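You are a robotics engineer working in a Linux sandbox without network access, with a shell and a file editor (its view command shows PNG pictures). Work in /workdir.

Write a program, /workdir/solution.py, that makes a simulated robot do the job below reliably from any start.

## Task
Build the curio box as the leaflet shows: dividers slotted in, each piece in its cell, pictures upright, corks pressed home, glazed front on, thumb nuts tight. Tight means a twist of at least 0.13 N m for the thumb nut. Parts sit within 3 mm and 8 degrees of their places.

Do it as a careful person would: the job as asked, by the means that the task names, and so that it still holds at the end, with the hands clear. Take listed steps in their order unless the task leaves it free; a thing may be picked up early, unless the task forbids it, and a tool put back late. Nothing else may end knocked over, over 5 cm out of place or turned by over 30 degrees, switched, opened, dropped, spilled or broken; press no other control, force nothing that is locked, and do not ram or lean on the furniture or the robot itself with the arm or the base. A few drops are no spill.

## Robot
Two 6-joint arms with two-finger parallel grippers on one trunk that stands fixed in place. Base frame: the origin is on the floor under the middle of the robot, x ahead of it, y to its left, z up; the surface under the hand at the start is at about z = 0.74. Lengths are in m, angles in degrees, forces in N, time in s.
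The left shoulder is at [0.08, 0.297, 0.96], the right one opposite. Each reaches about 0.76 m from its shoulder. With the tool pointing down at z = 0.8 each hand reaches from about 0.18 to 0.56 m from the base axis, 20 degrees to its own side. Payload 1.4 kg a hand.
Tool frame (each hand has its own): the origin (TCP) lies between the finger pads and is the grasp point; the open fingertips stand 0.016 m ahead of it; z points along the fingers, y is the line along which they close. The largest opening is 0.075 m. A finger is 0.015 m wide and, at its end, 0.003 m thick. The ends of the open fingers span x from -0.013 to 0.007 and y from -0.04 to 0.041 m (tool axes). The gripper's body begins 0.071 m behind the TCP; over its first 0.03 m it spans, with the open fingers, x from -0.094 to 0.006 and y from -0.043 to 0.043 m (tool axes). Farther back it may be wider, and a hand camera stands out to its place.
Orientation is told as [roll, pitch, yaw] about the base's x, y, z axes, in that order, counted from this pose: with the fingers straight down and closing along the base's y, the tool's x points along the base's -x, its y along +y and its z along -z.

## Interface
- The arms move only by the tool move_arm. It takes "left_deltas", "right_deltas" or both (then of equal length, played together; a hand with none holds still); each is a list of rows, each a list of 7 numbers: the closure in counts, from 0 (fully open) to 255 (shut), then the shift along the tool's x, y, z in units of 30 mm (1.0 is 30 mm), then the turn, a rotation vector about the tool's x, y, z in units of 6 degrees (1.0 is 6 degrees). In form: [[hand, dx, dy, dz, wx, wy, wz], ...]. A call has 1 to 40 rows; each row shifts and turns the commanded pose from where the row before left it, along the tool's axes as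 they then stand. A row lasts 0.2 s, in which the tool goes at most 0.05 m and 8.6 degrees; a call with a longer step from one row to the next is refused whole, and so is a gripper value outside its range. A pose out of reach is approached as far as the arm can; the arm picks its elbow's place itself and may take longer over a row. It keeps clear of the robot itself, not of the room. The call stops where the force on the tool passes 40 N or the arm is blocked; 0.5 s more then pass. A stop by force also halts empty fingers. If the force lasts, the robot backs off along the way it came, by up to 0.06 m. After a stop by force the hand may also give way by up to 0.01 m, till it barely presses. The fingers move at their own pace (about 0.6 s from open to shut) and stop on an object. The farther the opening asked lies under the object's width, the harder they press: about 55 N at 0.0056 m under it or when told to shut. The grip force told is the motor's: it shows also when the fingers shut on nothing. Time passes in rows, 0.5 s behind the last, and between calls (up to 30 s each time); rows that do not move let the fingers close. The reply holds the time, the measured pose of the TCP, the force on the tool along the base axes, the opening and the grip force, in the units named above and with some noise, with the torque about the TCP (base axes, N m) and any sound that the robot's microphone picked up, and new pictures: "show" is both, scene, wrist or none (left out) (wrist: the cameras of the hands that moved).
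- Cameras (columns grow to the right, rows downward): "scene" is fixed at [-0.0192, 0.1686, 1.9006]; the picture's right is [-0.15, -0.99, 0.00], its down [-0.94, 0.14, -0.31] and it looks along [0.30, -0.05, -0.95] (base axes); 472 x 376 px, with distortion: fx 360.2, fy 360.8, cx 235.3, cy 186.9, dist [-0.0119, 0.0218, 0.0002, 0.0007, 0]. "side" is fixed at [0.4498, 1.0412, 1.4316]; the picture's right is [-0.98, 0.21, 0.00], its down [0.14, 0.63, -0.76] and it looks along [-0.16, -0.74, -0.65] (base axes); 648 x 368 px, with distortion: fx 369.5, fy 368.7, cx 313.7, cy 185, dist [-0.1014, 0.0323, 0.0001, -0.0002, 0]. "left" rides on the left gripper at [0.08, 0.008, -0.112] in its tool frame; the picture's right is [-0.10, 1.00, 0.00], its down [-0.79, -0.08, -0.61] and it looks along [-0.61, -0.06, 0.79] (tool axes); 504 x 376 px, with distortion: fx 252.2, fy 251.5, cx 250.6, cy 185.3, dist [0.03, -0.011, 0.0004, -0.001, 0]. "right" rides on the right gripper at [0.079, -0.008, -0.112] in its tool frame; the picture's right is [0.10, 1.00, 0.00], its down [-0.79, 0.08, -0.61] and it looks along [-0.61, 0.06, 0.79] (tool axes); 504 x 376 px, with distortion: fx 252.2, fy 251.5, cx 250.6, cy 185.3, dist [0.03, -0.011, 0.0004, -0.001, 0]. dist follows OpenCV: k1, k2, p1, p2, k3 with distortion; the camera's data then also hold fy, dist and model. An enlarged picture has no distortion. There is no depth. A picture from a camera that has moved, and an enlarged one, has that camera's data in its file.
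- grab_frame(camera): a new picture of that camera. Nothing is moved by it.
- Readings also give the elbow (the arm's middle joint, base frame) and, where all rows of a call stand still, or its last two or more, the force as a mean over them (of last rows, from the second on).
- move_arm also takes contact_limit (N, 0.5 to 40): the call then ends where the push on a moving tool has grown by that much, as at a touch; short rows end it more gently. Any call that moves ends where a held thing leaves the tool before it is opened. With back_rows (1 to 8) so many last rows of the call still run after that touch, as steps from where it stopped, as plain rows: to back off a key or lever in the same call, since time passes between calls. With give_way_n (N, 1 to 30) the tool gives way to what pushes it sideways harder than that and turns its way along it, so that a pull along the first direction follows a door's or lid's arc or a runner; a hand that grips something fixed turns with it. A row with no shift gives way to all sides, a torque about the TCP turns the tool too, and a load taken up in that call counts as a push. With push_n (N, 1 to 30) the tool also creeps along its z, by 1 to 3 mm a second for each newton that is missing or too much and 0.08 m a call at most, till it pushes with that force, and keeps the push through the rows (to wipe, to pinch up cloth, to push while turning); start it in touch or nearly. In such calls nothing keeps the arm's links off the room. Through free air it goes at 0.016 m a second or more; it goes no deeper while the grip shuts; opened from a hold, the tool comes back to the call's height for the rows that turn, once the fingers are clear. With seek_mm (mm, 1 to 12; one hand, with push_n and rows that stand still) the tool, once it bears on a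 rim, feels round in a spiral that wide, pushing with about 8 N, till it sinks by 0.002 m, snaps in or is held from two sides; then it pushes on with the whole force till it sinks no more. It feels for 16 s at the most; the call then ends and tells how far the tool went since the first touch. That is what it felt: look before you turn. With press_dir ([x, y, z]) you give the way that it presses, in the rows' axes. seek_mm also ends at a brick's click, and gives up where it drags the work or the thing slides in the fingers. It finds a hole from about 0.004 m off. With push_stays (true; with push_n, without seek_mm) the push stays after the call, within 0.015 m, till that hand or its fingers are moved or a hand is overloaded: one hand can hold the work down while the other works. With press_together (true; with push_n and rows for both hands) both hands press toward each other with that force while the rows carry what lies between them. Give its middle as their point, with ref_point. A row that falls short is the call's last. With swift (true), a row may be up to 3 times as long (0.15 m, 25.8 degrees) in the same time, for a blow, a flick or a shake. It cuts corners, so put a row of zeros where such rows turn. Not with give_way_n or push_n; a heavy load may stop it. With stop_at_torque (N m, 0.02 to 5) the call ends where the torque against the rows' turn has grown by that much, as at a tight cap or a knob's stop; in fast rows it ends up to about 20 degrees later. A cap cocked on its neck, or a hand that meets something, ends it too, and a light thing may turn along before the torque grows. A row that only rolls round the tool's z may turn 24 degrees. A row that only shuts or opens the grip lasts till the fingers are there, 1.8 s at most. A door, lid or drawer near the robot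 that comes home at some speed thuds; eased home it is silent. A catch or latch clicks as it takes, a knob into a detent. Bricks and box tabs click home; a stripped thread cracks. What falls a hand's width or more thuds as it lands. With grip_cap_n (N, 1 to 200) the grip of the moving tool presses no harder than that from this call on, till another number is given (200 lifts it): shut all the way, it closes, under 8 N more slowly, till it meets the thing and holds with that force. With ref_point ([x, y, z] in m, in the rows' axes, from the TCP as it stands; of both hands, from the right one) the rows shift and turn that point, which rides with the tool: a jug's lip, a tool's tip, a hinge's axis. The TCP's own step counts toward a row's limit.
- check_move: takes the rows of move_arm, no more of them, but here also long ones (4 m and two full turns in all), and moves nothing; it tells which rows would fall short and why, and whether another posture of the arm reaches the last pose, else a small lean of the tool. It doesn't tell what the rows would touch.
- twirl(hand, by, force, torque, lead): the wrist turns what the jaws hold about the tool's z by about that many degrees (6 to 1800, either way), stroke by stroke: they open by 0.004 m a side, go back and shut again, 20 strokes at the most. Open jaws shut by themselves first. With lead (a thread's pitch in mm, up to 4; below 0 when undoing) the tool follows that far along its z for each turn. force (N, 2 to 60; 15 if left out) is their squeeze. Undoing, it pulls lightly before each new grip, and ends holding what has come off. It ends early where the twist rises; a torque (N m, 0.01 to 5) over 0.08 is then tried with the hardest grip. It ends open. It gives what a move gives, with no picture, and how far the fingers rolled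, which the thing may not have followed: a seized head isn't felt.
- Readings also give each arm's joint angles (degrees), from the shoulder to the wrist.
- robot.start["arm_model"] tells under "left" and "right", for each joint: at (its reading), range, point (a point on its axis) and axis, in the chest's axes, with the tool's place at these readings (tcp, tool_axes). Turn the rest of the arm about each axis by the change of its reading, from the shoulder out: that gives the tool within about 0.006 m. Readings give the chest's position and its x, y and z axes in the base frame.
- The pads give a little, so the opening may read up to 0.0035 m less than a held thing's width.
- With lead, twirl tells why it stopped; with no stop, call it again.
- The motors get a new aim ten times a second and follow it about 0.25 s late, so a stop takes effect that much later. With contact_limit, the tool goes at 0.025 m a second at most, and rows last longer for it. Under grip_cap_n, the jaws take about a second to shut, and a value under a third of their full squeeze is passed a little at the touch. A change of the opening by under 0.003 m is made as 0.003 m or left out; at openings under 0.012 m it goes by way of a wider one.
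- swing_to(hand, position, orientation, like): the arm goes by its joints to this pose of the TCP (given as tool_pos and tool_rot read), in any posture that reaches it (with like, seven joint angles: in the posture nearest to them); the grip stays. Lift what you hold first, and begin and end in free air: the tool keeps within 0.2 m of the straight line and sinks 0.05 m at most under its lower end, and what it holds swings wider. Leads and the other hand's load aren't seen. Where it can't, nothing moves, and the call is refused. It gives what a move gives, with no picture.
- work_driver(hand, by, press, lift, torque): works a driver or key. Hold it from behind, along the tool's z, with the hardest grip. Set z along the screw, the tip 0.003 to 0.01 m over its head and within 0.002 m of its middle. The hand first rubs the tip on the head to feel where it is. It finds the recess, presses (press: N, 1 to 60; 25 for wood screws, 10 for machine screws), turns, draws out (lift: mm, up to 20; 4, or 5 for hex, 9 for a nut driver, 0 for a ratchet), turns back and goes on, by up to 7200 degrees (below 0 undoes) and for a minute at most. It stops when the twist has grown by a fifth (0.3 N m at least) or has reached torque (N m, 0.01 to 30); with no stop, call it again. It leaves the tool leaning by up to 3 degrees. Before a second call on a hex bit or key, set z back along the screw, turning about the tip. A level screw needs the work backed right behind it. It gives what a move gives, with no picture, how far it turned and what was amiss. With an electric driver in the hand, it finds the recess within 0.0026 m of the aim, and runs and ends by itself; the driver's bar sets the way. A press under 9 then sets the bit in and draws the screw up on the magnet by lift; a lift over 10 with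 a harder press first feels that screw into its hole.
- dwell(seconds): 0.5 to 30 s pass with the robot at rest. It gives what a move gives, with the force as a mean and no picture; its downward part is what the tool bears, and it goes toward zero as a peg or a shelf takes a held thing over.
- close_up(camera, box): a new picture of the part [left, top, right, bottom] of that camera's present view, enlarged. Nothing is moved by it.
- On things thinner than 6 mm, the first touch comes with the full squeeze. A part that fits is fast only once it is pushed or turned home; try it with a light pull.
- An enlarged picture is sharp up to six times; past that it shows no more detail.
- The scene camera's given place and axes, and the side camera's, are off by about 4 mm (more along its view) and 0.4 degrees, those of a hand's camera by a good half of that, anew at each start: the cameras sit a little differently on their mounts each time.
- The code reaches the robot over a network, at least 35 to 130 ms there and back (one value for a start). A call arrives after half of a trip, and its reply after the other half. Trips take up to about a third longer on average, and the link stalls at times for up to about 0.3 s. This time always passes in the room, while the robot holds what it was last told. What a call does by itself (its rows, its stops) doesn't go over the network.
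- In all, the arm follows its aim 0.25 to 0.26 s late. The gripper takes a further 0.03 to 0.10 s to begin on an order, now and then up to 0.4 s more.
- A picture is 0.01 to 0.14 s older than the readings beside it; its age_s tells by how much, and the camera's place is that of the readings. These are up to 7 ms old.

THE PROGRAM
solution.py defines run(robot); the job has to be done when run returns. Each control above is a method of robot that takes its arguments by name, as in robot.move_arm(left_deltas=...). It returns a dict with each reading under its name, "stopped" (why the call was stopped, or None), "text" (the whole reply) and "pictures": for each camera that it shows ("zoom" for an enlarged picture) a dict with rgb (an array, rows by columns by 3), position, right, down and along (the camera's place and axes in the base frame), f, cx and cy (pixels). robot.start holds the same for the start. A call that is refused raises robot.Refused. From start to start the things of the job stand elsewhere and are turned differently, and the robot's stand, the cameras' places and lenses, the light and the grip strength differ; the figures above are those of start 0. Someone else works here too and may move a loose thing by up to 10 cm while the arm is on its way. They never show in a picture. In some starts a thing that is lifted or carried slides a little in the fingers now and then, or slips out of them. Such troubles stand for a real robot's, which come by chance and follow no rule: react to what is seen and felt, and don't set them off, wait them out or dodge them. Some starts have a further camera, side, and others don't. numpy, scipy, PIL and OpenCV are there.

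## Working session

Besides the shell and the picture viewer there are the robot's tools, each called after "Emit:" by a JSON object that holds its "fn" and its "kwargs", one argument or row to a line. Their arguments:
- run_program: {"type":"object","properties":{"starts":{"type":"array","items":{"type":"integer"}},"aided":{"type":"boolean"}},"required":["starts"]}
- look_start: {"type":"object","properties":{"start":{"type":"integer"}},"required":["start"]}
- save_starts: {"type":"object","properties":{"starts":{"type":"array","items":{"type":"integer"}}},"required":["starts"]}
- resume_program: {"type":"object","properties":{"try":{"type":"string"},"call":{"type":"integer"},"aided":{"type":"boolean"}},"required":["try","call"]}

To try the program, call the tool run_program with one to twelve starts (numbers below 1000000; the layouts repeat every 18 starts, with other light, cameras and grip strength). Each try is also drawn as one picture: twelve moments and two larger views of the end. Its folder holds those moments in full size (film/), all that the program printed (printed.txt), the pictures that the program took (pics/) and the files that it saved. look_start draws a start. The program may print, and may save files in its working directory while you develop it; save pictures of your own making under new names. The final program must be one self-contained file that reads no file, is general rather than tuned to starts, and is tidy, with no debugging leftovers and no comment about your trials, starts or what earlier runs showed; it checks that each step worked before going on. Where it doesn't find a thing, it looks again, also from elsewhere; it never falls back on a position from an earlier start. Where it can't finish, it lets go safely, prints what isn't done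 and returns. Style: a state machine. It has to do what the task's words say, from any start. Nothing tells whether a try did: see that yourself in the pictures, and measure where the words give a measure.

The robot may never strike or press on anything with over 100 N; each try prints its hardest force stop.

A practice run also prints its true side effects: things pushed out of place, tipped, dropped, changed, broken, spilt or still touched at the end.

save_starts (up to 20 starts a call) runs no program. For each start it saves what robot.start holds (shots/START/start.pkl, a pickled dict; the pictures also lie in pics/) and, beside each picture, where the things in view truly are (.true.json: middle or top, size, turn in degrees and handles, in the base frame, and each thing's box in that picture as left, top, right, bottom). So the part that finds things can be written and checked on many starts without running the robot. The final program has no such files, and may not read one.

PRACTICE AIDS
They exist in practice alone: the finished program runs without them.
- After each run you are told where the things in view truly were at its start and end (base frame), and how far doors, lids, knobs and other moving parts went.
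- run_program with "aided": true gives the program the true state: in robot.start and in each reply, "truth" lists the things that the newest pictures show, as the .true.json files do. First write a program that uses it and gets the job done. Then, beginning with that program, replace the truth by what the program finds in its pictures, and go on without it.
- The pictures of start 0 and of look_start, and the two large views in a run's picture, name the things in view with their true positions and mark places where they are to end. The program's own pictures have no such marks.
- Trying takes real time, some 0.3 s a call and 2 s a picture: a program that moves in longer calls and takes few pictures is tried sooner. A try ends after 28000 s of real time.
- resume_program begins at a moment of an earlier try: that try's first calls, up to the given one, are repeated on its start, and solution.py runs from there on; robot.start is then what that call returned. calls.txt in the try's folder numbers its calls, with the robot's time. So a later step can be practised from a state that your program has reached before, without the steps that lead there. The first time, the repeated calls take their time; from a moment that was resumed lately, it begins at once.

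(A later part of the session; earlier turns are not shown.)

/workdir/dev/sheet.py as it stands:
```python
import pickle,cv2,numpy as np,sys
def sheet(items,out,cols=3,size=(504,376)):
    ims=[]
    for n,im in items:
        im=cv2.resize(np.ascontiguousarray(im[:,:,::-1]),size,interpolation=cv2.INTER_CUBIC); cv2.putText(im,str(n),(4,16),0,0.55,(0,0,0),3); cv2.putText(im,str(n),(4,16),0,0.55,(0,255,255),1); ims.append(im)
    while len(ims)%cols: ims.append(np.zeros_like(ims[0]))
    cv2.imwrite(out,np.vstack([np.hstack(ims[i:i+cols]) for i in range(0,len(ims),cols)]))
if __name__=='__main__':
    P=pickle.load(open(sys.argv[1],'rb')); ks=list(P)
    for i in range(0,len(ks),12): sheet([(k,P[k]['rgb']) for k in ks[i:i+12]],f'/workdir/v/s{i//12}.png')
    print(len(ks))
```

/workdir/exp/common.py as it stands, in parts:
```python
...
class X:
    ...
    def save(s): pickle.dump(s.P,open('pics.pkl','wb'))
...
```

```bash
cd /workdir; for s in 2056 2038; do echo "--- $s"; grep -v -e kept -e "head pan" runs/067_start$s/log.txt | grep -e TROUBLE -e shift -e slid -e "rack" -e "== choose"; done; echo; grep -v -e kept -e "head pan" runs/067_start2062/log.txt | sed -n '/== insert short/,$p' | grep -v -e surprise | head -130
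```

```text
--- 2056
== choose long divider call 51 t 94 cpu 9 mem 255
  shift (12.57 [-0.9 -6.9 0.0 | 0.0 0.0 -36.0] -21.00)
  rack (0.89) 270 [3.7 0.5 0.0 | 0.0 -0.0 0.1] home [3.7 0.5 0.0 | 0.0 -0.0 0.1]
== shift short divider call 55 t 106 cpu 16 mem 255
  rack truth (([708.0 -173.0 35.0] 16) ([665.0 -98.0 29.0] 16) ([684.0 -257.0 29.0] 16) ([641.0 -181.0 23.0] 18))
  slid 17 [4.9 -6.0 0.3 | 1.6 1.2 -2.9] [-2.8 -1.5 3.1] (([706.0 -194.0 23.0] 6) ([710.0 -107.0 23.0] 6) ([641.0 -251.0 23.0] 6) ([645.0 -164.0 23.0] 7))
  shifted [2.1 -2.2 0.4 | 0.5 0.7 -0.1] [4.2 -0.7 1.8] 2.40 (([704.0 -194.0 22.0] 0) ([710.0 -106.0 23.0] 6) ([636.0 -248.0 23.0] 6) ([643.0 -161.0 24.0] 5))
  rack (0.37 0.52) 308 [0.3 1.5 0.0 | 0.0 0.0 1.7] home [3.9 -4.6 0.0 | 0.0 -0.0 -34.5]
  rack truth (([704.0 -194.0 22.0] 0) ([710.0 -106.0 23.0] 6) ([636.0 -247.0 23.0] 6) ([644.0 -162.0 22.0] 0))
== choose short divider call 71 t 126 cpu 16 mem 255
  rack (0.34 0.39) 361 [-2.3 -2.7 0.0 | 0.0 0.0 -2.3] home [0.5 -5.5 0.0 | 0.0 0.0 -36.7]
  rack (0.53 0.54) 344 [-10.0 -3.0 -0.0 | 0.0 -0.0 0.8] home [-9.3 -1.9 -0.0 | 0.0 -0.0 -35.9]
== choose long divider call 131 t 172 cpu 22 mem 255
  rack (0.45 0.47) 266 [9.5 0.3 -0.0 | 0.0 -0.0 0.6] home [-1.4 -7.2 -0.0 | -0.0 -0.0 -35.3]
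  rack (0.50 0.50) 175 [0.3 -0.9 -0.0 | -0.0 -0.0 -0.2] home [-1.7 -8.1 -0.0 | -0.0 -0.0 -35.5]
== choose short divider call 202 t 230 cpu 30 mem 255
== choose short divider call 269 t 288 cpu 37 mem 255
  shift (2.70 [-2.7 -20.8 0.0 | -0.0 0.0 -40.0] 0.00)
  rack (0.67) 248 [3.2 1.4 0.0 | -0.0 0.0 -0.7] home [1.7 -8.9 0.0 | -0.0 0.0 -36.2]
== shift short divider call 274 t 299 cpu 41 mem 255
  rack truth (([710.0 -106.0 22.0] 0) ([641.0 -159.0 23.0] 0))
  slid 0 [-0.8 -9.8 2.8 | 1.8 -1.1 -4.1] [4.9 -0.9 3.2] (([710.0 -107.0 22.0] 0) ([639.0 -159.0 24.0] 4))
  shifted [0.9 -2.5 2.1 | 1.0 -0.3 -0.1] [1.4 -0.4 2.1] 2.20 (([705.0 -107.0 22.0] 0) ([633.0 -157.0 23.0] 1))
  rack (0.76) 265 [-1.6 -0.1 0.0 | 0.0 -0.0 0.2] home [-2.1 -17.0 0.0 | 0.0 -0.0 -40.5]
  rack truth (([705.0 -108.0 22.0] 0) ([632.0 -157.0 22.0] 0))
== choose short divider call 288 t 313 cpu 41 mem 255
  rack (0.75) 159 [0.9 -1.1 -0.0 | 0.0 -0.0 0.6] home [-2.1 -18.4 -0.0 | -0.0 -0.0 -39.9]
  rack (0.69) 108 [-1.9 0.6 0.0 | -0.0 0.0 -0.5] home [-3.2 -16.7 0.0 | -0.0 0.0 -40.4]
== choose short divider call 367 t 373 cpu 49 mem 255
  shift (3.45 [-1.8 -13.9 0.0 | -0.0 0.0 -24.0] 0.00)
  rack (0.66) 167 [1.4 -0.0 0.0 | 0.0 -0.0 0.2] home [-2.2 -17.7 0.0 | 0.0 -0.0 -40.2]
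== shift short divider call 372 t 383 cpu 50 mem 255
  rack truth (([632.0 -157.0 23.0] 1))
  slid 0 [0.9 -4.0 -1.8 | 1.9 0.6 0.5] [-4.6 0.5 2.7] (([635.0 -167.0 23.0] 0))
  shifted [0.3 -1.6 -1.4 | 1.1 0.3 -0.0] [-0.3 0.8 3.0] 2.40 (([633.0 -167.0 22.0] 0))
  rack (0.33 0.54) 162 [-3.4 -4.3 0.0 | -0.0 0.0 -2.0] home [-3.9 -15.1 0.0 | 0.0 0.0 -26.9]
  rack truth (([631.0 -167.0 23.0] 6))
== choose short divider call 387 t 398 cpu 51 mem 255
  shift (3.86 [-1.8 -13.9 0.0 | -0.0 0.0 -24.0] 0.00)
  rack (0.39 0.41) 155 [2.8 1.4 -0.0 | 0.0 -0.0 -0.1] home [-0.7 -15.2 -0.0 | -0.0 -0.0 -27.0]
== shift short divider call 391 t 402 cpu 53 mem 255
--- 2038
== choose long divider call 52 t 89 cpu 9 mem 253
  shift (12.54 [-0.9 -6.9 0.0 | 0.0 0.0 -36.0] -21.00)
  rack (0.89) 270 [6.4 0.6 0.1 | 0.0 -0.0 0.2] home [6.4 0.6 0.1 | 0.0 -0.0 0.2]
== shift short divider call 56 t 102 cpu 15 mem 253
  rack truth (([708.0 -173.0 35.0] 16) ([665.0 -97.0 29.0] 16) ([685.0 -256.0 29.0] 15) ([641.0 -181.0 23.0] 18))
  slid 17 [6.0 -5.9 0.2 | 1.6 1.5 -2.3] [-3.7 -0.4 3.3] (([706.0 -193.0 23.0] 6) ([711.0 -106.0 23.0] 6) ([640.0 -249.0 23.0] 6) ([645.0 -162.0 23.0] 7))
  shifted [1.9 -3.2 0.5 | 0.6 -0.1 -0.0] [8.8 -1.3 3.7] 2.40 (([704.0 -192.0 23.0] 6) ([711.0 -105.0 23.0] 6) ([638.0 -248.0 22.0] 0) ([644.0 -160.0 24.0] 5))
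  rack (0.82) 345 [2.1 1.7 0.0 | 0.0 -0.0 1.4] home [5.3 -4.2 0.0 | 0.0 -0.0 -34.8]
  rack truth (([706.0 -193.0 22.0] 0) ([713.0 -106.0 22.0] 0) ([638.0 -248.0 22.0] 0) ([646.0 -160.0 22.0] 0))
== choose short divider call 75 t 124 cpu 16 mem 253
  rack (0.60) 394 [-4.6 -0.8 0.0 | -0.0 -0.0 -0.1] home [1.1 -2.3 0.0 | -0.0 -0.0 -34.9]
  rack (0.77) 314 [1.2 1.8 -0.0 | 0.0 0.0 0.0] home [3.1 -1.5 -0.0 | 0.0 -0.0 -34.9]
== choose long divider call 132 t 166 cpu 21 mem 253
  rack (0.70) 247 [-0.8 -1.1 -0.0 | 0.0 -0.0 0.4] home [1.8 -2.0 -0.0 | 0.0 -0.0 -34.5]
  rack (0.43 0.40) 135 [2.1 1.7 -0.0 | -0.0 -0.0 -0.5] home [4.5 -1.8 -0.0 | -0.0 -0.0 -35.0]
== choose short divider call 197 t 220 cpu 27 mem 253
== choose short divider call 275 t 284 cpu 35 mem 253
  shift (2.77 [-1.8 -13.9 0.0 | -0.0 0.0 -44.0] 0.00)
  rack (0.75) 247 [2.2 0.9 0.0 | -0.0 0.0 0.1] home [6.8 -2.3 0.0 | 0.0 0.0 -34.9]
== shift short divider call 280 t 295 cpu 39 mem 253
  rack truth (([714.0 -106.0 22.0] 0) ([647.0 -161.0 23.0] 0))
  slid 0 [1.7 -7.6 2.2 | 0.5 -0.2 -2.8] [2.2 -2.8 3.4] (([717.0 -110.0 22.0] 0) ([645.0 -157.0 22.0] 2))
  shifted [1.1 -2.9 1.9 | 0.6 -0.2 -0.3] [6.6 -1.6 1.8] 2.20 (([716.0 -110.0 22.0] 0) ([642.0 -154.0 23.0] 1))
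  rack (0.79) 245 [-1.7 2.1 0.0 | 0.0 -0.0 0.8] home [0.6 -8.4 0.0 | 0.0 -0.0 -43.5]
  rack truth (([716.0 -111.0 22.0] 0) ([642.0 -154.0 22.0] 0))
== choose short divider call 296 t 310 cpu 39 mem 253
  rack (0.77) 178 [2.9 -1.4 -0.0 | 0.0 -0.0 0.7] home [1.8 -11.3 -0.0 | -0.0 -0.0 -42.8]
  rack (0.66) 107 [-1.7 -0.6 0.0 | -0.0 0.0 -0.6] home [0.2 -10.6 0.0 | -0.0 0.0 -43.4]
== choose short divider call 374 t 368 cpu 47 mem 253
  shift (3.59 [-0.9 -6.9 0.0 | -0.0 0.0 -24.0] 0.00)
  rack (0.74) 169 [6.1 -0.1 -0.0 | -0.0 -0.0 0.1] home [4.5 -14.9 -0.0 | -0.0 -0.0 -43.3]
== shift short divider call 379 t 379 cpu 49 mem 253
  rack truth (([640.0 -154.0 23.0] 0))
  slid 0 [2.9 -5.0 -0.9 | 1.7 0.6 1.3] [-2.8 -0.9 3.8] (([646.0 -165.0 23.0] 1))
  shifted [2.4 -1.9 -1.3 | 0.1 0.3 -0.4] [-1.7 0.6 2.5] 2.20 (([642.0 -164.0 23.0] 1))
  rack (0.62) 185 [-1.8 1.1 0.0 | -0.0 0.0 -1.0] home [1.2 -4.4 0.0 | -0.0 0.0 -24.9]
  rack truth (([642.0 -164.0 22.0] 0))
== choose short divider call 396 t 396 cpu 49 mem 253
  rack (0.47 0.47) 153 [3.8 1.4 -0.0 | 0.0 -0.0 -0.3] home [5.2 -4.7 -0.0 | 0.0 -0.0 -25.2]
  rack (0.42 0.40) 80 [-1.8 0.5 0.0 | 0.0 -0.0 0.6] home [3.9 -3.5 0.0 | 0.0 -0.0 -24.6]

== insert short divider call 123 t 168 cpu 17 mem 237
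  over [-0.7 -0.2 0.8 | 0.1 -0.4 0.0] (0.87 281)
helper 9 0.84
  large 0.88 156 [1.1 0.0 -1.5 | 0.1 0.2 -0.1]
  look [5.1 1.5 77.3 | 0.3 -0.9 0.5] (0.84 379) [-0.5 -2.0 -0.2]
  large 0.90 156 [-0.0 -0.0 0.5 | -0.0 0.2 0.1]
  look [-0.2 1.2 54.7 | -0.3 -3.2 0.3] (0.83 320) [0.4 -0.1 0.1]
  large 0.79 218 [0.0 0.0 0.2 | 0.1 -0.0 -0.0]
  look [-0.8 -1.0 45.5 | -0.3 -2.8 -0.1] (0.81 283) [0.0 0.2 0.7]
  large 0.81 218 [-0.1 0.0 -0.0 | -0.0 -0.0 -0.0]
  look [-0.0 -0.5 43.7 | 0.1 -2.5 0.1] (0.82 277) [0.6 -0.6 1.5]
  large 0.80 218 [-0.0 0.0 0.1 | 0.0 0.0 -0.0]
  look [-0.6 0.1 42.9 | 0.1 -2.3 -0.2] (0.79 276) [0.3 -0.7 0.6]
  large 0.79 215 [-0.0 0.1 -0.0 | 0.0 -0.1 -0.1]
  look [0.2 0.6 34.4 | 0.3 -2.4 -0.1] (0.82 282) [-1.5 -2.2 0.1]
  large 0.74 191 [0.0 -0.1 -0.2 | 0.0 -0.1 0.1]
  look [-0.0 0.4 25.6 | 0.5 -2.1 -0.3] (0.80 277) [-1.1 -2.0 1.3]
  large 0.74 133 [0.1 0.2 -0.3 | -0.1 -0.2 -0.0]
  look [-0.3 0.0 10.4 | 0.1 0.2 -0.2] (0.79 272) [0.4 2.4 -0.5]
  large 0.92 118 [-1.1 -0.1 1.0 | -0.1 0.5 0.0]
  look [-1.4 -0.0 0.0 | 0.3 -0.4 -0.2] (0.79 276) [0.5 1.7 2.0]
  large 0.90 113 [-0.2 0.1 -0.2 | -0.2 0.2 0.0]
  look [-1.7 -0.5 -0.1 | -0.0 0.0 0.0] (0.81 285) [1.2 0.6 6.3]
== check short divider call 170 t 208 cpu 22 mem 237
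  offset 0.87 47 [-0.0 0.2 0.4 | -0.0 -0.2 0.1] (0.84 369)
  true ([-64.0 0.0 24.0] tilt 0 yaw -90.00 (0.75 0.78) case [-0.3 1.3 0.0 | 0.0 0.0 0.3])
== choose short divider call 171 t 208 cpu 22 mem 237
  route [511.6 -323.5] (4.69 insert right 20.00 -28.74 0.00 [368.7 98.7])
  route [479.1 -242.9] (4.41 insert right 20.00 -28.74 0.00 [368.7 98.7])
== approach short divider call 172 t 208 cpu 24 mem 237
  rack (0.41 0.41) 117 [2.7 2.1 0.0 | 0.0 -0.0 0.3] home [0.7 0.2 0.0 | 0.0 -0.0 -1.1]
  hover 1.00 32 [-0.0 -0.2 0.0 | 0.0 0.0 0.9]
== grip short divider call 176 t 219 cpu 24 mem 237
  at grip [0.8 -0.3 -0.0 | 0.1 -0.1 0.1] [1.3 0.7 0.1]
  shut 2.00 55.80 [1.0 -0.1 0.9 | -0.0 -0.1 -0.0] [-1.1 -0.9 0.5]
  rack (0.50 0.50) 50 [0.1 0.3 0.0 | 0.0 -0.0 -0.2] home [0.9 0.5 0.0 | 0.0 -0.0 -1.2]
== insert short divider call 183 t 227 cpu 24 mem 237
  over [-0.6 1.2 -0.4 | 0.1 -0.3 -0.0] (0.86 660)
helper 19 0.90
  large 0.94 204 [0.7 -0.0 -1.5 | -0.2 0.3 0.1]
  look [2.8 1.5 72.6 | 0.3 -1.3 0.1] (0.81 585) [1.4 2.2 0.6]
  large 0.91 206 [-0.0 0.0 0.1 | 0.1 0.1 -0.1]
  look [0.4 2.4 52.3 | 0.2 -3.3 -0.1] (0.78 478) [1.0 0.9 -0.2]
  large 0.96 203 [0.0 0.0 0.0 | -0.2 -0.0 0.0]
  look [-0.7 -1.9 47.2 | -0.4 -2.6 -0.1] (0.79 447) [-1.8 -3.0 -0.5]
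  large 0.95 205 [0.0 -0.0 -0.1 | 0.1 0.0 -0.0]
  look [-0.4 0.4 41.5 | 0.2 -2.5 0.3] (0.76 459) [5.2 6.7 -0.5]
  large 0.97 203 [0.0 -0.0 0.0 | 0.0 0.0 0.0]
  look [-0.8 0.0 36.8 | 0.1 -2.4 0.3] (0.77 456) [1.8 1.7 0.4]
  large 0.95 204 [0.1 -0.0 0.2 | 0.0 0.1 0.0]
  look [-0.4 0.1 36.2 | 0.1 -2.4 0.3] (0.77 456) [3.6 5.6 5.1]
  large 0.99 187 [0.1 0.0 0.0 | -0.1 0.4 0.0]
  look [0.7 0.3 22.6 | 0.3 -3.1 0.1] (0.74 457) [-1.2 -1.3 -0.8]
  large 0.95 175 [-0.2 0.1 -0.2 | 0.1 0.0 -0.1]
  look [0.5 0.0 14.4 | 0.2 -0.1 0.2] (0.75 475) [-3.9 -4.3 0.2]
  large 0.94 161 [-0.0 -0.1 -0.0 | 0.1 -0.0 0.0]
  look [0.1 0.2 3.7 | 0.3 0.1 0.1] (0.70 502) [-3.7 -6.0 0.9]
  large 0.87 135 [0.2 0.0 -0.3 | -0.0 0.2 -0.0]
  look [0.3 0.0 0.6 | 0.2 0.0 0.1] (0.70 512) [-0.2 -0.6 3.5]
  large 0.98 117 [1.0 -0.1 -0.4 | 0.2 0.1 0.0]
  look [1.4 0.2 0.5 | 0.3 -0.1 0.0] (0.72 510) [1.4 -0.2 4.3]
== check short divider call 234 t 269 cpu 30 mem 237
  offset 0.98 46 [-0.0 0.2 0.3 | -0.0 -0.2 0.1] (0.83 664)
  true ([0.0 0.0 24.0] tilt 0 yaw -90.00 (0.75 0.78) case [-0.3 1.3 0.0 | 0.0 0.0 0.3])
== choose short divider call 235 t 269 cpu 30 mem 237
  route [514.1 -326.4] (4.01 insert right 20.00 -28.74 0.00 [368.4 34.7])
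== approach short divider call 236 t 269 cpu 31 mem 237
  rack (0.53 0.53) 117 [1.7 1.6 0.0 | 0.0 0.0 0.1] home [2.6 2.0 0.0 | 0.0 0.0 -1.1]
  hover 0.84 31 [-0.0 -0.4 -0.0 | 0.0 0.0 1.2]
== grip short divider call 240 t 280 cpu 31 mem 237
  at grip [0.8 -0.4 -0.8 | 0.2 0.1 -0.1] [1.4 -0.7 -0.2]
  shut 2.00 56.30 [1.1 -0.0 -1.0 | 0.0 -0.3 -0.1] [-0.8 1.0 0.9]
  rack (0.59) 86 [-0.0 -1.1 0.0 | -0.0 0.0 0.7] home [2.6 1.0 0.0 | -0.0 0.0 -0.4]
== insert short divider call 246 t 287 cpu 31 mem 237
  over [-0.6 -0.4 0.0 | 0.1 -0.2 -0.0] (0.87 631)
helper 22 0.90
  large 0.95 205 [-0.7 0.1 -1.8 | -0.2 0.5 -0.1]
  look [0.8 -1.5 81.3 | -0.5 -0.6 0.3] (0.78 566) [0.0 1.4 1.6]
  large 0.94 204 [0.2 -0.1 0.3 | -0.2 -0.0 0.1]
  look [-0.9 -1.3 57.4 | -0.8 -2.9 -0.0] (0.79 484) [0.8 0.3 1.3]
  large 0.95 203 [0.0 0.1 -0.1 | -0.2 0.0 0.0]
  look [0.2 0.7 41.4 | 0.2 -2.4 -0.1] (0.77 435) [-0.2 -2.2 1.2]
  large 0.92 203 [0.0 0.0 -0.1 | -0.0 -0.1 0.0]
  look [-0.3 0.3 43.7 | -0.0 -2.7 0.1] (0.76 443) [-0.8 -1.4 1.6]
  large 0.95 201 [-0.1 0.0 -0.0 | 0.0 0.1 -0.1]
  look [-0.0 -0.0 36.3 | -0.1 -2.6 0.2] (0.76 410) [0.2 0.1 1.4]
  large 0.96 189 [0.0 0.0 0.1 | 0.2 -0.0 -0.1]
  look [0.3 0.1 28.1 | 0.3 -2.8 0.2] (0.71 379) [-0.1 0.1 -0.1]
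  large 0.96 170 [-0.0 -0.1 -0.2 | 0.1 -0.0 0.0]
  look [0.9 0.1 12.7 | 0.1 -0.4 -0.1] (0.67 360) [0.4 0.4 -0.4]
  large 0.89 133 [-0.0 -0.0 -0.1 | 0.3 0.0 -0.0]
  look [0.5 -0.0 0.5 | 0.3 -0.2 -0.2] (0.70 380) [1.4 0.8 0.4]
  large 0.92 124 [-0.1 -0.0 -0.0 | 0.1 0.0 -0.0]
  look [0.4 -0.1 0.4 | 0.3 -0.1 -0.2] (0.68 383) [-0.3 -1.2 7.8]
== check short divider call 289 t 322 cpu 35 mem 237
  offset 1.00 47 [0.0 0.3 0.5 | -0.1 -0.1 0.1] (0.83 633)
  true ([64.0 0.0 24.0] tilt 0 yaw -90.00 (0.75 0.78) case [-0.3 1.3 0.0 | 0.0 0.0 0.3])
== choose short divider call 290 t 322 cpu 35 mem 237
  route [606.0 -169.3] (5.93 insert right 40.00 -6.83 0.00 [401.2 194.5])
== approach blue jar call 291 t 322 cpu 36 mem 237
  locate blue jar ((blue jar 1.02 [3.0 -0.0]))
  hover 0.90 69 [-0.9 -0.2 0.5 | 0.0 -0.0 0.0]
  hover 0.91 69 [1.9 -0.3 0.6 | 0.0 -0.0 0.0]
  close 0.87 165 [-1.1 -0.4 0.4 | -0.1 0.0 0.0]
== grip blue jar call 296 t 332 cpu 36 mem 237
  at grip [-0.3 0.0 0.5 | -0.0 -0.1 0.3] [0.4 -0.3 0.4]
  shut 26.40 33.40 [0.9 -0.7 0.9 | 0.0 -0.1 0.2] [-1.0 -1.0 0.8]
  held 0.54 133 [0.6 0.1 -1.2 | 0.2 -0.1 -0.2] ideal [-0.3 0.1 -2.1 | 0.2 0.1 -0.2]
  held 0.73 135 [-0.4 0.6 1.2 | 0.1 0.2 -0.1] ideal [-0.7 0.8 -0.9 | 0.4 0.3 -0.3]
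== insert blue jar call 307 t 342 cpu 36 mem 237
  over [-0.5 -0.5 0.2 | -0.2 0.1 0.0] (0.81 363)
  in hand 0.71 [-0.2 -0.6 -0.1 | -0.1 -0.0 0.1]
  look [-3.8 2.7 61.7 | 0.2 0.6 -0.3] (0.82 365) [-1.3 -2.4 -0.6]
  look [-1.4 -3.2 22.3 | -0.0 -0.2 -0.5] (0.83 377) [-0.1 -0.1 0.5]
  look [-0.4 1.0 6.4 | -0.1 0.4 -0.1] (0.72 310) [-5.4 -6.2 0.2]
  look [2.6 0.0 13.4 | -0.1 -0.4 0.1] (0.79 355) [4.7 4.8 -0.3]
  look [1.2 -1.6 11.9 | -0.2 -0.4 -0.1] (0.76 338) [0.8 0.1 0.9]
  look [-0.5 -0.4 9.8 | 0.2 0.0 0.3] (0.74 335) [-1.2 -2.9 0.9]
  look [-0.6 0.4 8.4 | -0.0 0.2 0.0] (0.69 319) [-0.4 -0.9 0.6]
  look [0.6 -0.1 10.2 | -0.1 -0.1 -0.0] (0.74 338) [-2.4 -3.5 1.1]
  look [-0.3 1.3 9.0 | 0.1 -0.2 0.0] (0.74 325) [-3.2 -3.1 0.8]
  look [-0.4 1.1 -0.3 | 0.1 0.0 -0.1] (0.80 208) [-0.1 -1.4 1.9]
  look [0.5 0.6 -0.3 | 0.2 -0.1 -0.3] (0.80 207) [-1.1 -3.5 1.7]
== check blue jar call 335 t 374 cpu 38 mem 237
  offset 0.96 94 [-0.6 -0.0 0.2 | 0.1 0.3 0.0] (0.84 344)
  true ([-97.0 32.0 18.0] tilt 0 yaw -55.00 (0.75 0.77) case [-0.3 1.3 0.0 | 0.0 0.0 0.3])
== choose blue jar call 337 t 374 cpu 38 mem 237
  route [317.7 -107.8] (4.20 insert left 20.00 -0.97 0.00 [336.8 130.8])
== approach red jar call 338 t 374 cpu 39 mem 237
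  locate red jar ((red jar 1.03 [-1.5 -3.0]) (cork 0.62 [-1.5 -4.5]) (red reel 0.74 [1.4 -13.5]))
```

```bash
cd /workdir && python3 - <<'E'
from PIL import Image, ImageDraw
import glob,re
n=lambda f:int(f.split('/')[-1].split('_')[0])
fs=sorted(glob.glob('runs/064_start2062/pics/*.png'),key=n)
print([f.split('/')[-1][:-4] for f in fs if 364<=n(f)<=386])
z=[f for f in fs if 'zoom' in f and n(f) in (368,373,377,381,415,454)]
im=Image.new('RGB',(3*660,4*440))
for k,f in enumerate(z):
    a=Image.open(f).rotate(180).resize((660,492)).crop((0,52,660,492)); ImageDraw.Draw(a).text((3,3),str(n(f)),fill='red'); im.paste(a,(k%3*660,k//3*880))
    r=[g for g in fs if 'right' in g and n(g)<n(f)][-1]
    a=Image.open(r).crop((100,0,400,200)).resize((660,440),Image.LANCZOS); im.paste(a,(k%3*660,k//3*880+440))
im.save('dev/cmp.png')
E
```

```text
['364_zoom', '366_right', '367_left', '368_zoom', '371_right', '372_left', '373_zoom', '375_right', '376_left', '377_zoom', '379_right', '380_left', '381_zoom', '384_right', '385_left', '386_zoom']
```

View /workdir/dev/cmp.png

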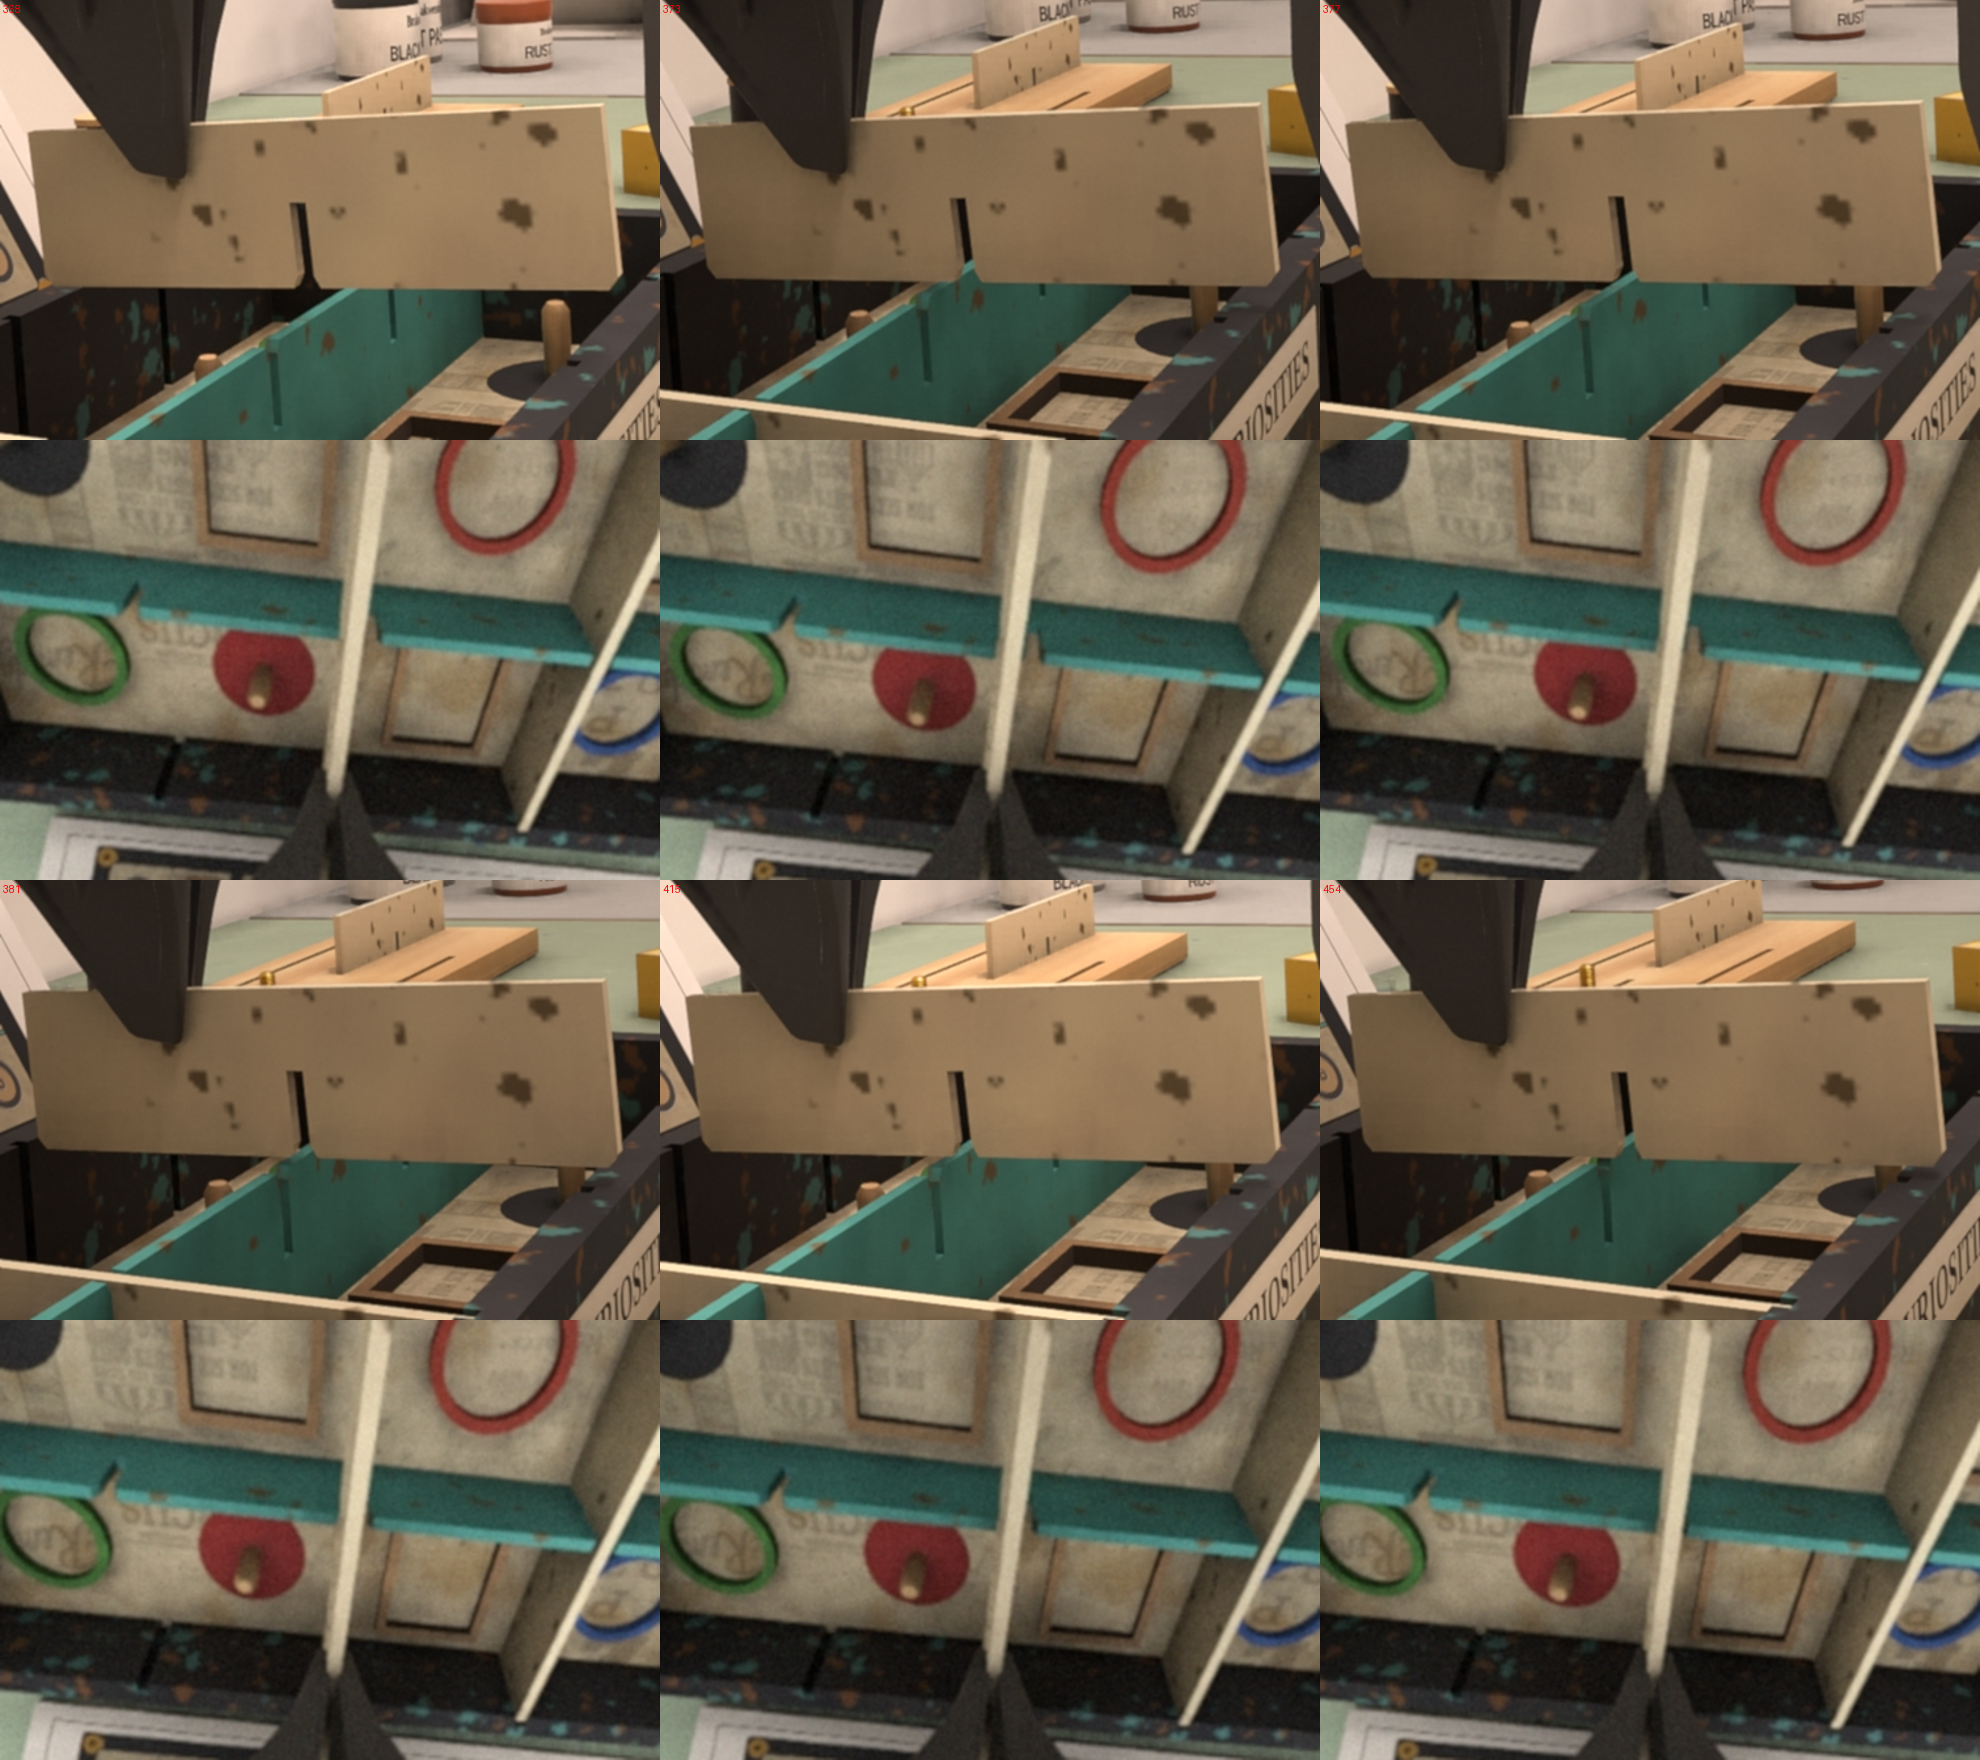

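```bash
cd /workdir && grep -n "def sight" -B1 -A48 src/p8*.py; grep -n "def marks" -A12 src/p8*.py; grep -n "def find_case" -A22 src/p8*.py; grep -n "def stages" -A22 src/p8*.py; grep -n "def seats" -A14 src/p8*.py; grep -n "class Fit" -A75 src/p2*.py
```

```text
185-
186:    def sight(self, arm, hiding=(), fix=None):
187-        """A picture of the hand's camera and the tool's pose, both set right by the case that it shows, or else by `fix`."""
188-        picture = arm.picture()
189-        scenery = [TABLE, arm.hand(), *hiding] + [(part.pose, part.bulk) for part in self.parts if part.placed and part.small]
190-        best = None
191-        for start, reach in ((self.case if fix is None else inv(fix) @ self.case, 9), (self.case, 26)):
192-            fit = Fit([picture], start, self.marks(), scenery, np.array([0.004] * 3 + [0.01] * 3) * reach / 9,
193-                      axes=arm.pose, reach=reach, rounds=(4, 3, 2, 2))
194-            best = fit if best is None or fit.score > best.score + 0.05 else best
195-            if best.score > 0.68:
196-                break
197-        self.score = best.score, best.count  #D
198-        if best.score < 0.45: keep("sight", picture, best, scenery)  #D
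199-        if best.score > (0.3 if fix is None else 0.4):
200-            fix = self.case @ inv(best.pose)
201-        elif fix is None:
202-            raise Trouble("the hand's camera doesn't show the case where it was")
203-        picture.pose = fix @ picture.pose
204-        return picture, fix @ arm.pose
205-
206-    def follow_case(self, arm, tool, share=1.0):
207-        """Moves the case toward where the arm's readings put it, given the tool's pose from a sight."""
208-        self.move_case(blend(self.case, levelled(arm.pose @ inv(tool) @ self.case), share))
209-
210-    def close_fit(self, arm, picture, tool, part, pose, sigma, axes=None, scenery=(), depths=(-4, -2, 2, 4)):
211-        """Fits a small part to a close-up. `sigma` holds in the tool's axes unless others are given."""
212-        zoom = close_up(self.robot, arm.side, picture, part.around(pose, 1.3))
213-        middle, scenery = apply(pose, part.middle), [arm.hand(tool, 1.0), *scenery]
214-        variants = [shifted(pose, unit(middle - zoom.pose[:3, 3]) * depth * MM) for depth in depths]
215-        fit = Fit([zoom], pose, part.bulk, scenery, sigma, axes=frame(tool[:3, :3] if axes is None else axes, middle),
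216-                  reach=24, blind=True, rounds=(5, 4, 3, 2), variants=variants)
217-        keep("close", zoom, fit, scenery, fit.score < 0.5)  #D
218-        return fit
219-
220-    def find_rack(self, picture, hiding):
221-        """Measures the rack in a picture of a hand's camera. Tells whether it shows it standing on the mat."""
222-        around = [self.rack @ at(x * MM, y * MM, 0, turn * DEG)
223-                  for x in (-14, 0, 14) for y in range(-18, 19, 6) for turn in range(-6, 7, 3)]
224-        fits = []
225-        for reach, variants in ((14, ()), (8, around)):
226-            if not fits or fits[0].score < 0.55:
227-                fits.append(Fit([picture], self.rack, self.rack_marks(), [TABLE, *hiding], [0.01, 0.01, 1e-4, 1e-3, 1e-3, 0.05],
228-                                reach=reach, variants=variants))
229-        fit = max(fits, key=lambda fit: fit.score)
230-        note("  rack", [fit.score for fit in fits], fit.count, inv(self.rack) @ fit.pose, "home", inv(self.home) @ fit.pose)  #D
231-        keep("rack", picture, fit, [TABLE, *hiding], fit.score < 0.6)  #D
232-        if fit.score > 0.35:
233-            self.move_rack(levelled(fit.pose))
234-        return fit.score > 0.35
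44:    def marks(self):
45-        """The case with the large parts that are built in."""
46-        return CASE + [Posed(part.goal, solid) for part in self.parts if part.placed and not part.small
47-                       for solid in part.solids]
48-
49-    def in_case(self, pose):
50-        return (np.abs((inv(self.case) @ pose)[:2, 3]) < [0.135, 0.072]).all()
51-
52-    def rack_marks(self):
53-        """The rack with the dividers that are in it."""
54-        return RACK + [Posed(inv(self.rack) @ part.pose, solid) for part in self.stock() for solid in part.solids]
55-
56-    def move_case(self, pose):
84:    def find_case(self, whole, hiding):
85-        """Finds the case in the scene picture. The first time, its size also tells the camera's true height."""
86-        view = Overview([whole], BENCH, hiding)
87-        view.keep_to(view.outline())
88-        contents = [Posed(part.goal, solid) for part in self.parts if part.placed and part.small for solid in part.solids]
89-        likeness, pose = view.find_large(self.marks() + contents, self.case)
90-        zoom = close_up(self.robot, self.camera, whole, apply(pose, block_hull((-160, 160), (-95, 95), (0, 60)).corners()))
91-        fit = Fit([zoom], pose, self.marks(), [TABLE, (pose, contents)],
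92-                  [0.005, 0.005, 0.01 if self.case is None else 1e-4, 1e-3, 1e-3, 0.03], reach=12)
93-        note("find_case", likeness, fit.score, inv(pose) @ fit.pose, inv(pose if self.case is None else self.case) @ fit.pose)  #D
94-        if likeness < 0.5 or fit.score < 0.35:
95-            raise Trouble("the case isn't found")
96-        if self.case is None:
97-            self.fixes[self.camera] = levelled(fit.pose) @ inv(fit.pose)
98-            whole.pose = self.fixes[self.camera] @ whole.told
99-        self.move_case(levelled(fit.pose))
100-
101-    def find_leaflet(self, view, hiding):
102-        """Finds the leaflet, which faces the robot from behind the case."""
103-        fits = []
104-        for y in (-0.15, 0, 0.15):
105-            pose = on_table(self.case[0, 3] + 0.15, self.case[1, 3] + y)
106-            for reach, step in ((0.08, 4), (0.02, 2)):
329:    def stages(self, part):
330-        """Places to put a part down on its way: other slots for a divider, free spots on the mat for a small part."""
331-        if part.kind == "divider":
332-            return [pose for pose in self.seats(part) if self.in_case(pose) and gap_xy(pose, self.case @ part.goal) > 0.01]
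333-        terrain, spots = self.terrain(), []
334-        disc = np.array([[r * np.cos(a), r * np.sin(a), 0.002] for r in (0.008, 0.02, 0.032) for a in ROUND])
335-        for x, y, _ in sorted(self.spaces, key=lambda space: norm(space[:2] - [0.33, 0])) if part.small else ():
336-            if len(spots) < 20 and terrain.clearance(apply(on_table(x, y), disc), 7):
337-                spots.append(on_table(x, y))
338-        return [spot @ at(yaw=yaw) for spot in spots for yaw in (ROUND[::2] if part.kind == "block" else [0])]
323:    def seats(self, part):
324-        """The free places, in the rack and in the case, that are made for a part of this name."""
325-        poses = [self.rack @ at(x * MM, y * MM, 5 * MM) for twin, (_, (x, y)) in zip(self.parts, RACK_SLOTS) if twin.name == part.name]
326-        poses += [self.case @ twin.goal for twin in self.parts if twin.name == part.name]
327-        return [pose for pose in poses if all(gap_xy(pose, other.pose) > 0.01 for other in self.others() if other.name == part.name)]
328-
329-    def stages(self, part):
330-        """Places to put a part down on its way: other slots for a divider, free spots on the mat for a small part."""
331-        if part.kind == "divider":
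332-            return [pose for pose in self.seats(part) if self.in_case(pose) and gap_xy(pose, self.case @ part.goal) > 0.01]
333-        terrain, spots = self.terrain(), []
334-        disc = np.array([[r * np.cos(a), r * np.sin(a), 0.002] for r in (0.008, 0.02, 0.032) for a in ROUND])
335-        for x, y, _ in sorted(self.spaces, key=lambda space: norm(space[:2] - [0.33, 0])) if part.small else ():
336-            if len(spots) < 20 and terrain.clearance(apply(on_table(x, y), disc), 7):
337-                spots.append(on_table(x, y))
276:class Fit:
277-    """Fits a model's pose to pictures. `sigma` tells how far it may shift and turn in the frame `axes`.
278-
279-    With `reach`, the first picture is searched that many pixels around the pose and its `variants`.
280-    """
281-
282-    def __init__(self, pictures, pose, solids, scenery, sigma, axes=None, reach=0, rounds=(6, 4, 3, 2, 2),
283-                 blind=False, variants=()):
284-        self.pose, self.score, self.count, self.information = pose, 0.0, 0, np.zeros((6, 6))
285-        self.views, self.start = [], pose
286-        self.axes = axes = pose if axes is None else axes
287-        prior = np.diag(np.asarray(sigma, float) ** -2)
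288-        moved = np.zeros(6)
289-        if reach:
290-            moved = self.first_guess(Edges(pictures[0], pose, solids, scenery, blind), prior, reach, variants)
291-        for number, width in enumerate(rounds):
292-            self.pose = self.posed(moved)
293-            if number in (0, 2):
294-                views = (Edges(picture, self.pose, solids, scenery, blind) for picture in pictures)
295-                self.views = [view for view in views if len(view.points)]
296-                if sum(len(view.points) for view in self.views) < 10:
297-                    return
298-            for view in self.views:
299-                view.measure(self.pose, width)
300-            sure = np.concatenate([view.weight for view in self.views])
301-            for step in range(4):
302-                miss, slope = (np.concatenate(part) for part in
303-                               zip(*(view.linearise(self.pose, axes @ twist(moved)) for view in self.views)))
304-                weight = sure / (1 + (miss / (0.3 * width / (1 + 0.5 * step) + 0.2)) ** 2) ** 2
305-                self.information = slope.T @ (slope * weight[:, None])
306-                change = np.linalg.solve(self.information + prior, slope.T @ (weight * miss) - prior @ moved)
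307-                moved = untwist(twist(moved) @ twist(change))
308-                self.pose = self.posed(moved)
309-        self.count = len(miss)
310-        self.score = np.mean((sure > 0.3) & (np.abs(miss) < 1.2))
311-
312-    def posed(self, moved):
313-        return self.axes @ twist(moved) @ inv(self.axes) @ self.start
314-
315-    def first_guess(self, view, prior, reach, variants):
316-        if len(view.points) < 10:
317-            return np.zeros(6)
318-        (_, shift), pose = max(((view.best_shift(pose, reach), pose) for pose in (self.start, *variants)),
319-                               key=lambda option: option[0][0])
320-        view.found = view.picture.pixels(apply(pose, view.points)) + shift
321-        moved = untwist(inv(self.axes) @ pose @ inv(self.start) @ self.axes)
322-        for _ in range(3):
323-            miss, slope = view.linearise(self.posed(moved), self.axes @ twist(moved))
324-            change = np.linalg.solve(slope.T @ slope + prior, slope.T @ miss - prior @ moved)
325-            moved = untwist(twist(moved) @ twist(change))
326-        return moved
```

```bash
cd /workdir/dev && grep -n "^def \|^class " tools.py | head -30; grep -n "class Picture" -A28 ../src/p2*.py; cat ../runs/064_start2062/pics/366_right.json
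```

```text
5:def mk(d):
7:def load(f): return {k:mk(v) for k,v in pickle.load(open(f,'rb')).items()}
8:def overlay(p,pose,solids,scen,k=1,im=None,col=(255,0,0),blind=False):
13:def mmdeg(T):
16:def bundle(fn,G,free,groups,widths=(8,5,3,2,2),gs=2.0,blind=False):
36:def truths(s):
45:def tname(p): return NAMES[p.kind].format(p.name.split()[0]) if p.kind in NAMES else {'cork':'cork stopper','front':'glazed front'}.get(p.name,p.name)
46:class FakeRobot:
49:def survey_dir(st): return {10:'/workdir/runs/011_start10',11:'/workdir/runs/018_start11'}.get(st) or glob.glob(f'/workdir/runs/03[12]_start{st}')[0]
140:class Picture:
141-    """An undistorted picture with its camera's pose."""
142-
143-    def __init__(self, data):
144-        self.rgb = data["rgb"]
145-        self.focal = np.array([data["f"], data.get("fy", data["f"])], float)
146-        self.centre = np.array([data["cx"], data["cy"]], float) - 0.5
147-        u, _, v = np.linalg.svd(np.array([data["right"], data["down"], data["along"]], float).T)
148-        self.pose = self.told = frame(u @ v, data["position"])
149-        self.size = np.array(self.rgb.shape[1::-1])
150-        if data.get("dist") is not None:
151-            K = np.array([[self.focal[0], 0, self.centre[0]], [0, self.focal[1], self.centre[1]], [0, 0, 1]])
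152-            self.rgb = cv2.undistort(self.rgb, K, np.array(data["dist"], float))
153-        self.smooth, self.grains = cv2.GaussianBlur(self.rgb.astype(np.float32), (0, 0), 0.7), {}
154-
155-    def grain(self, blur):
156-        """The direction of the edges, as a field of doubled angles that is longer where they are clear."""
157-        if blur not in self.grains:
158-            dx, dy = (cv2.Sobel(self.smooth, -1, *order, scale=1 / 8) for order in ((1, 0), (0, 1)))
159-            xx, xy, yy = ((a * b).sum(-1) for a, b in ((dx, dx), (dx, dy), (dy, dy)))
160-            field = np.dstack([xx - yy, 2 * xy]) / (xx + yy + 40)[..., None]
161-            self.grains[blur] = cv2.GaussianBlur(field, (0, 0), blur * 0.4)
162-        return self.grains[blur]
163-
164-    def local(self, points):
165-        return (points - self.pose[:3, 3]) @ self.pose[:3, :3]
166-
167-    def pixels(self, points):
168-        X = self.local(points)
{"position": [0.2946, 0.0972, 0.9331], "right": [-0.0313, 0.9995, -0.0005], "down": [0.6872, 0.0219, 0.7261], "along": [0.7258, 0.0224, -0.6876], "f": 252.2, "cx": 250.6, "cy": 185.3, "fy": 251.5, "dist": [0.03, -0.011, 0.0004, -0.001, 0], "model": "radial", "age_s": 0.053}
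```

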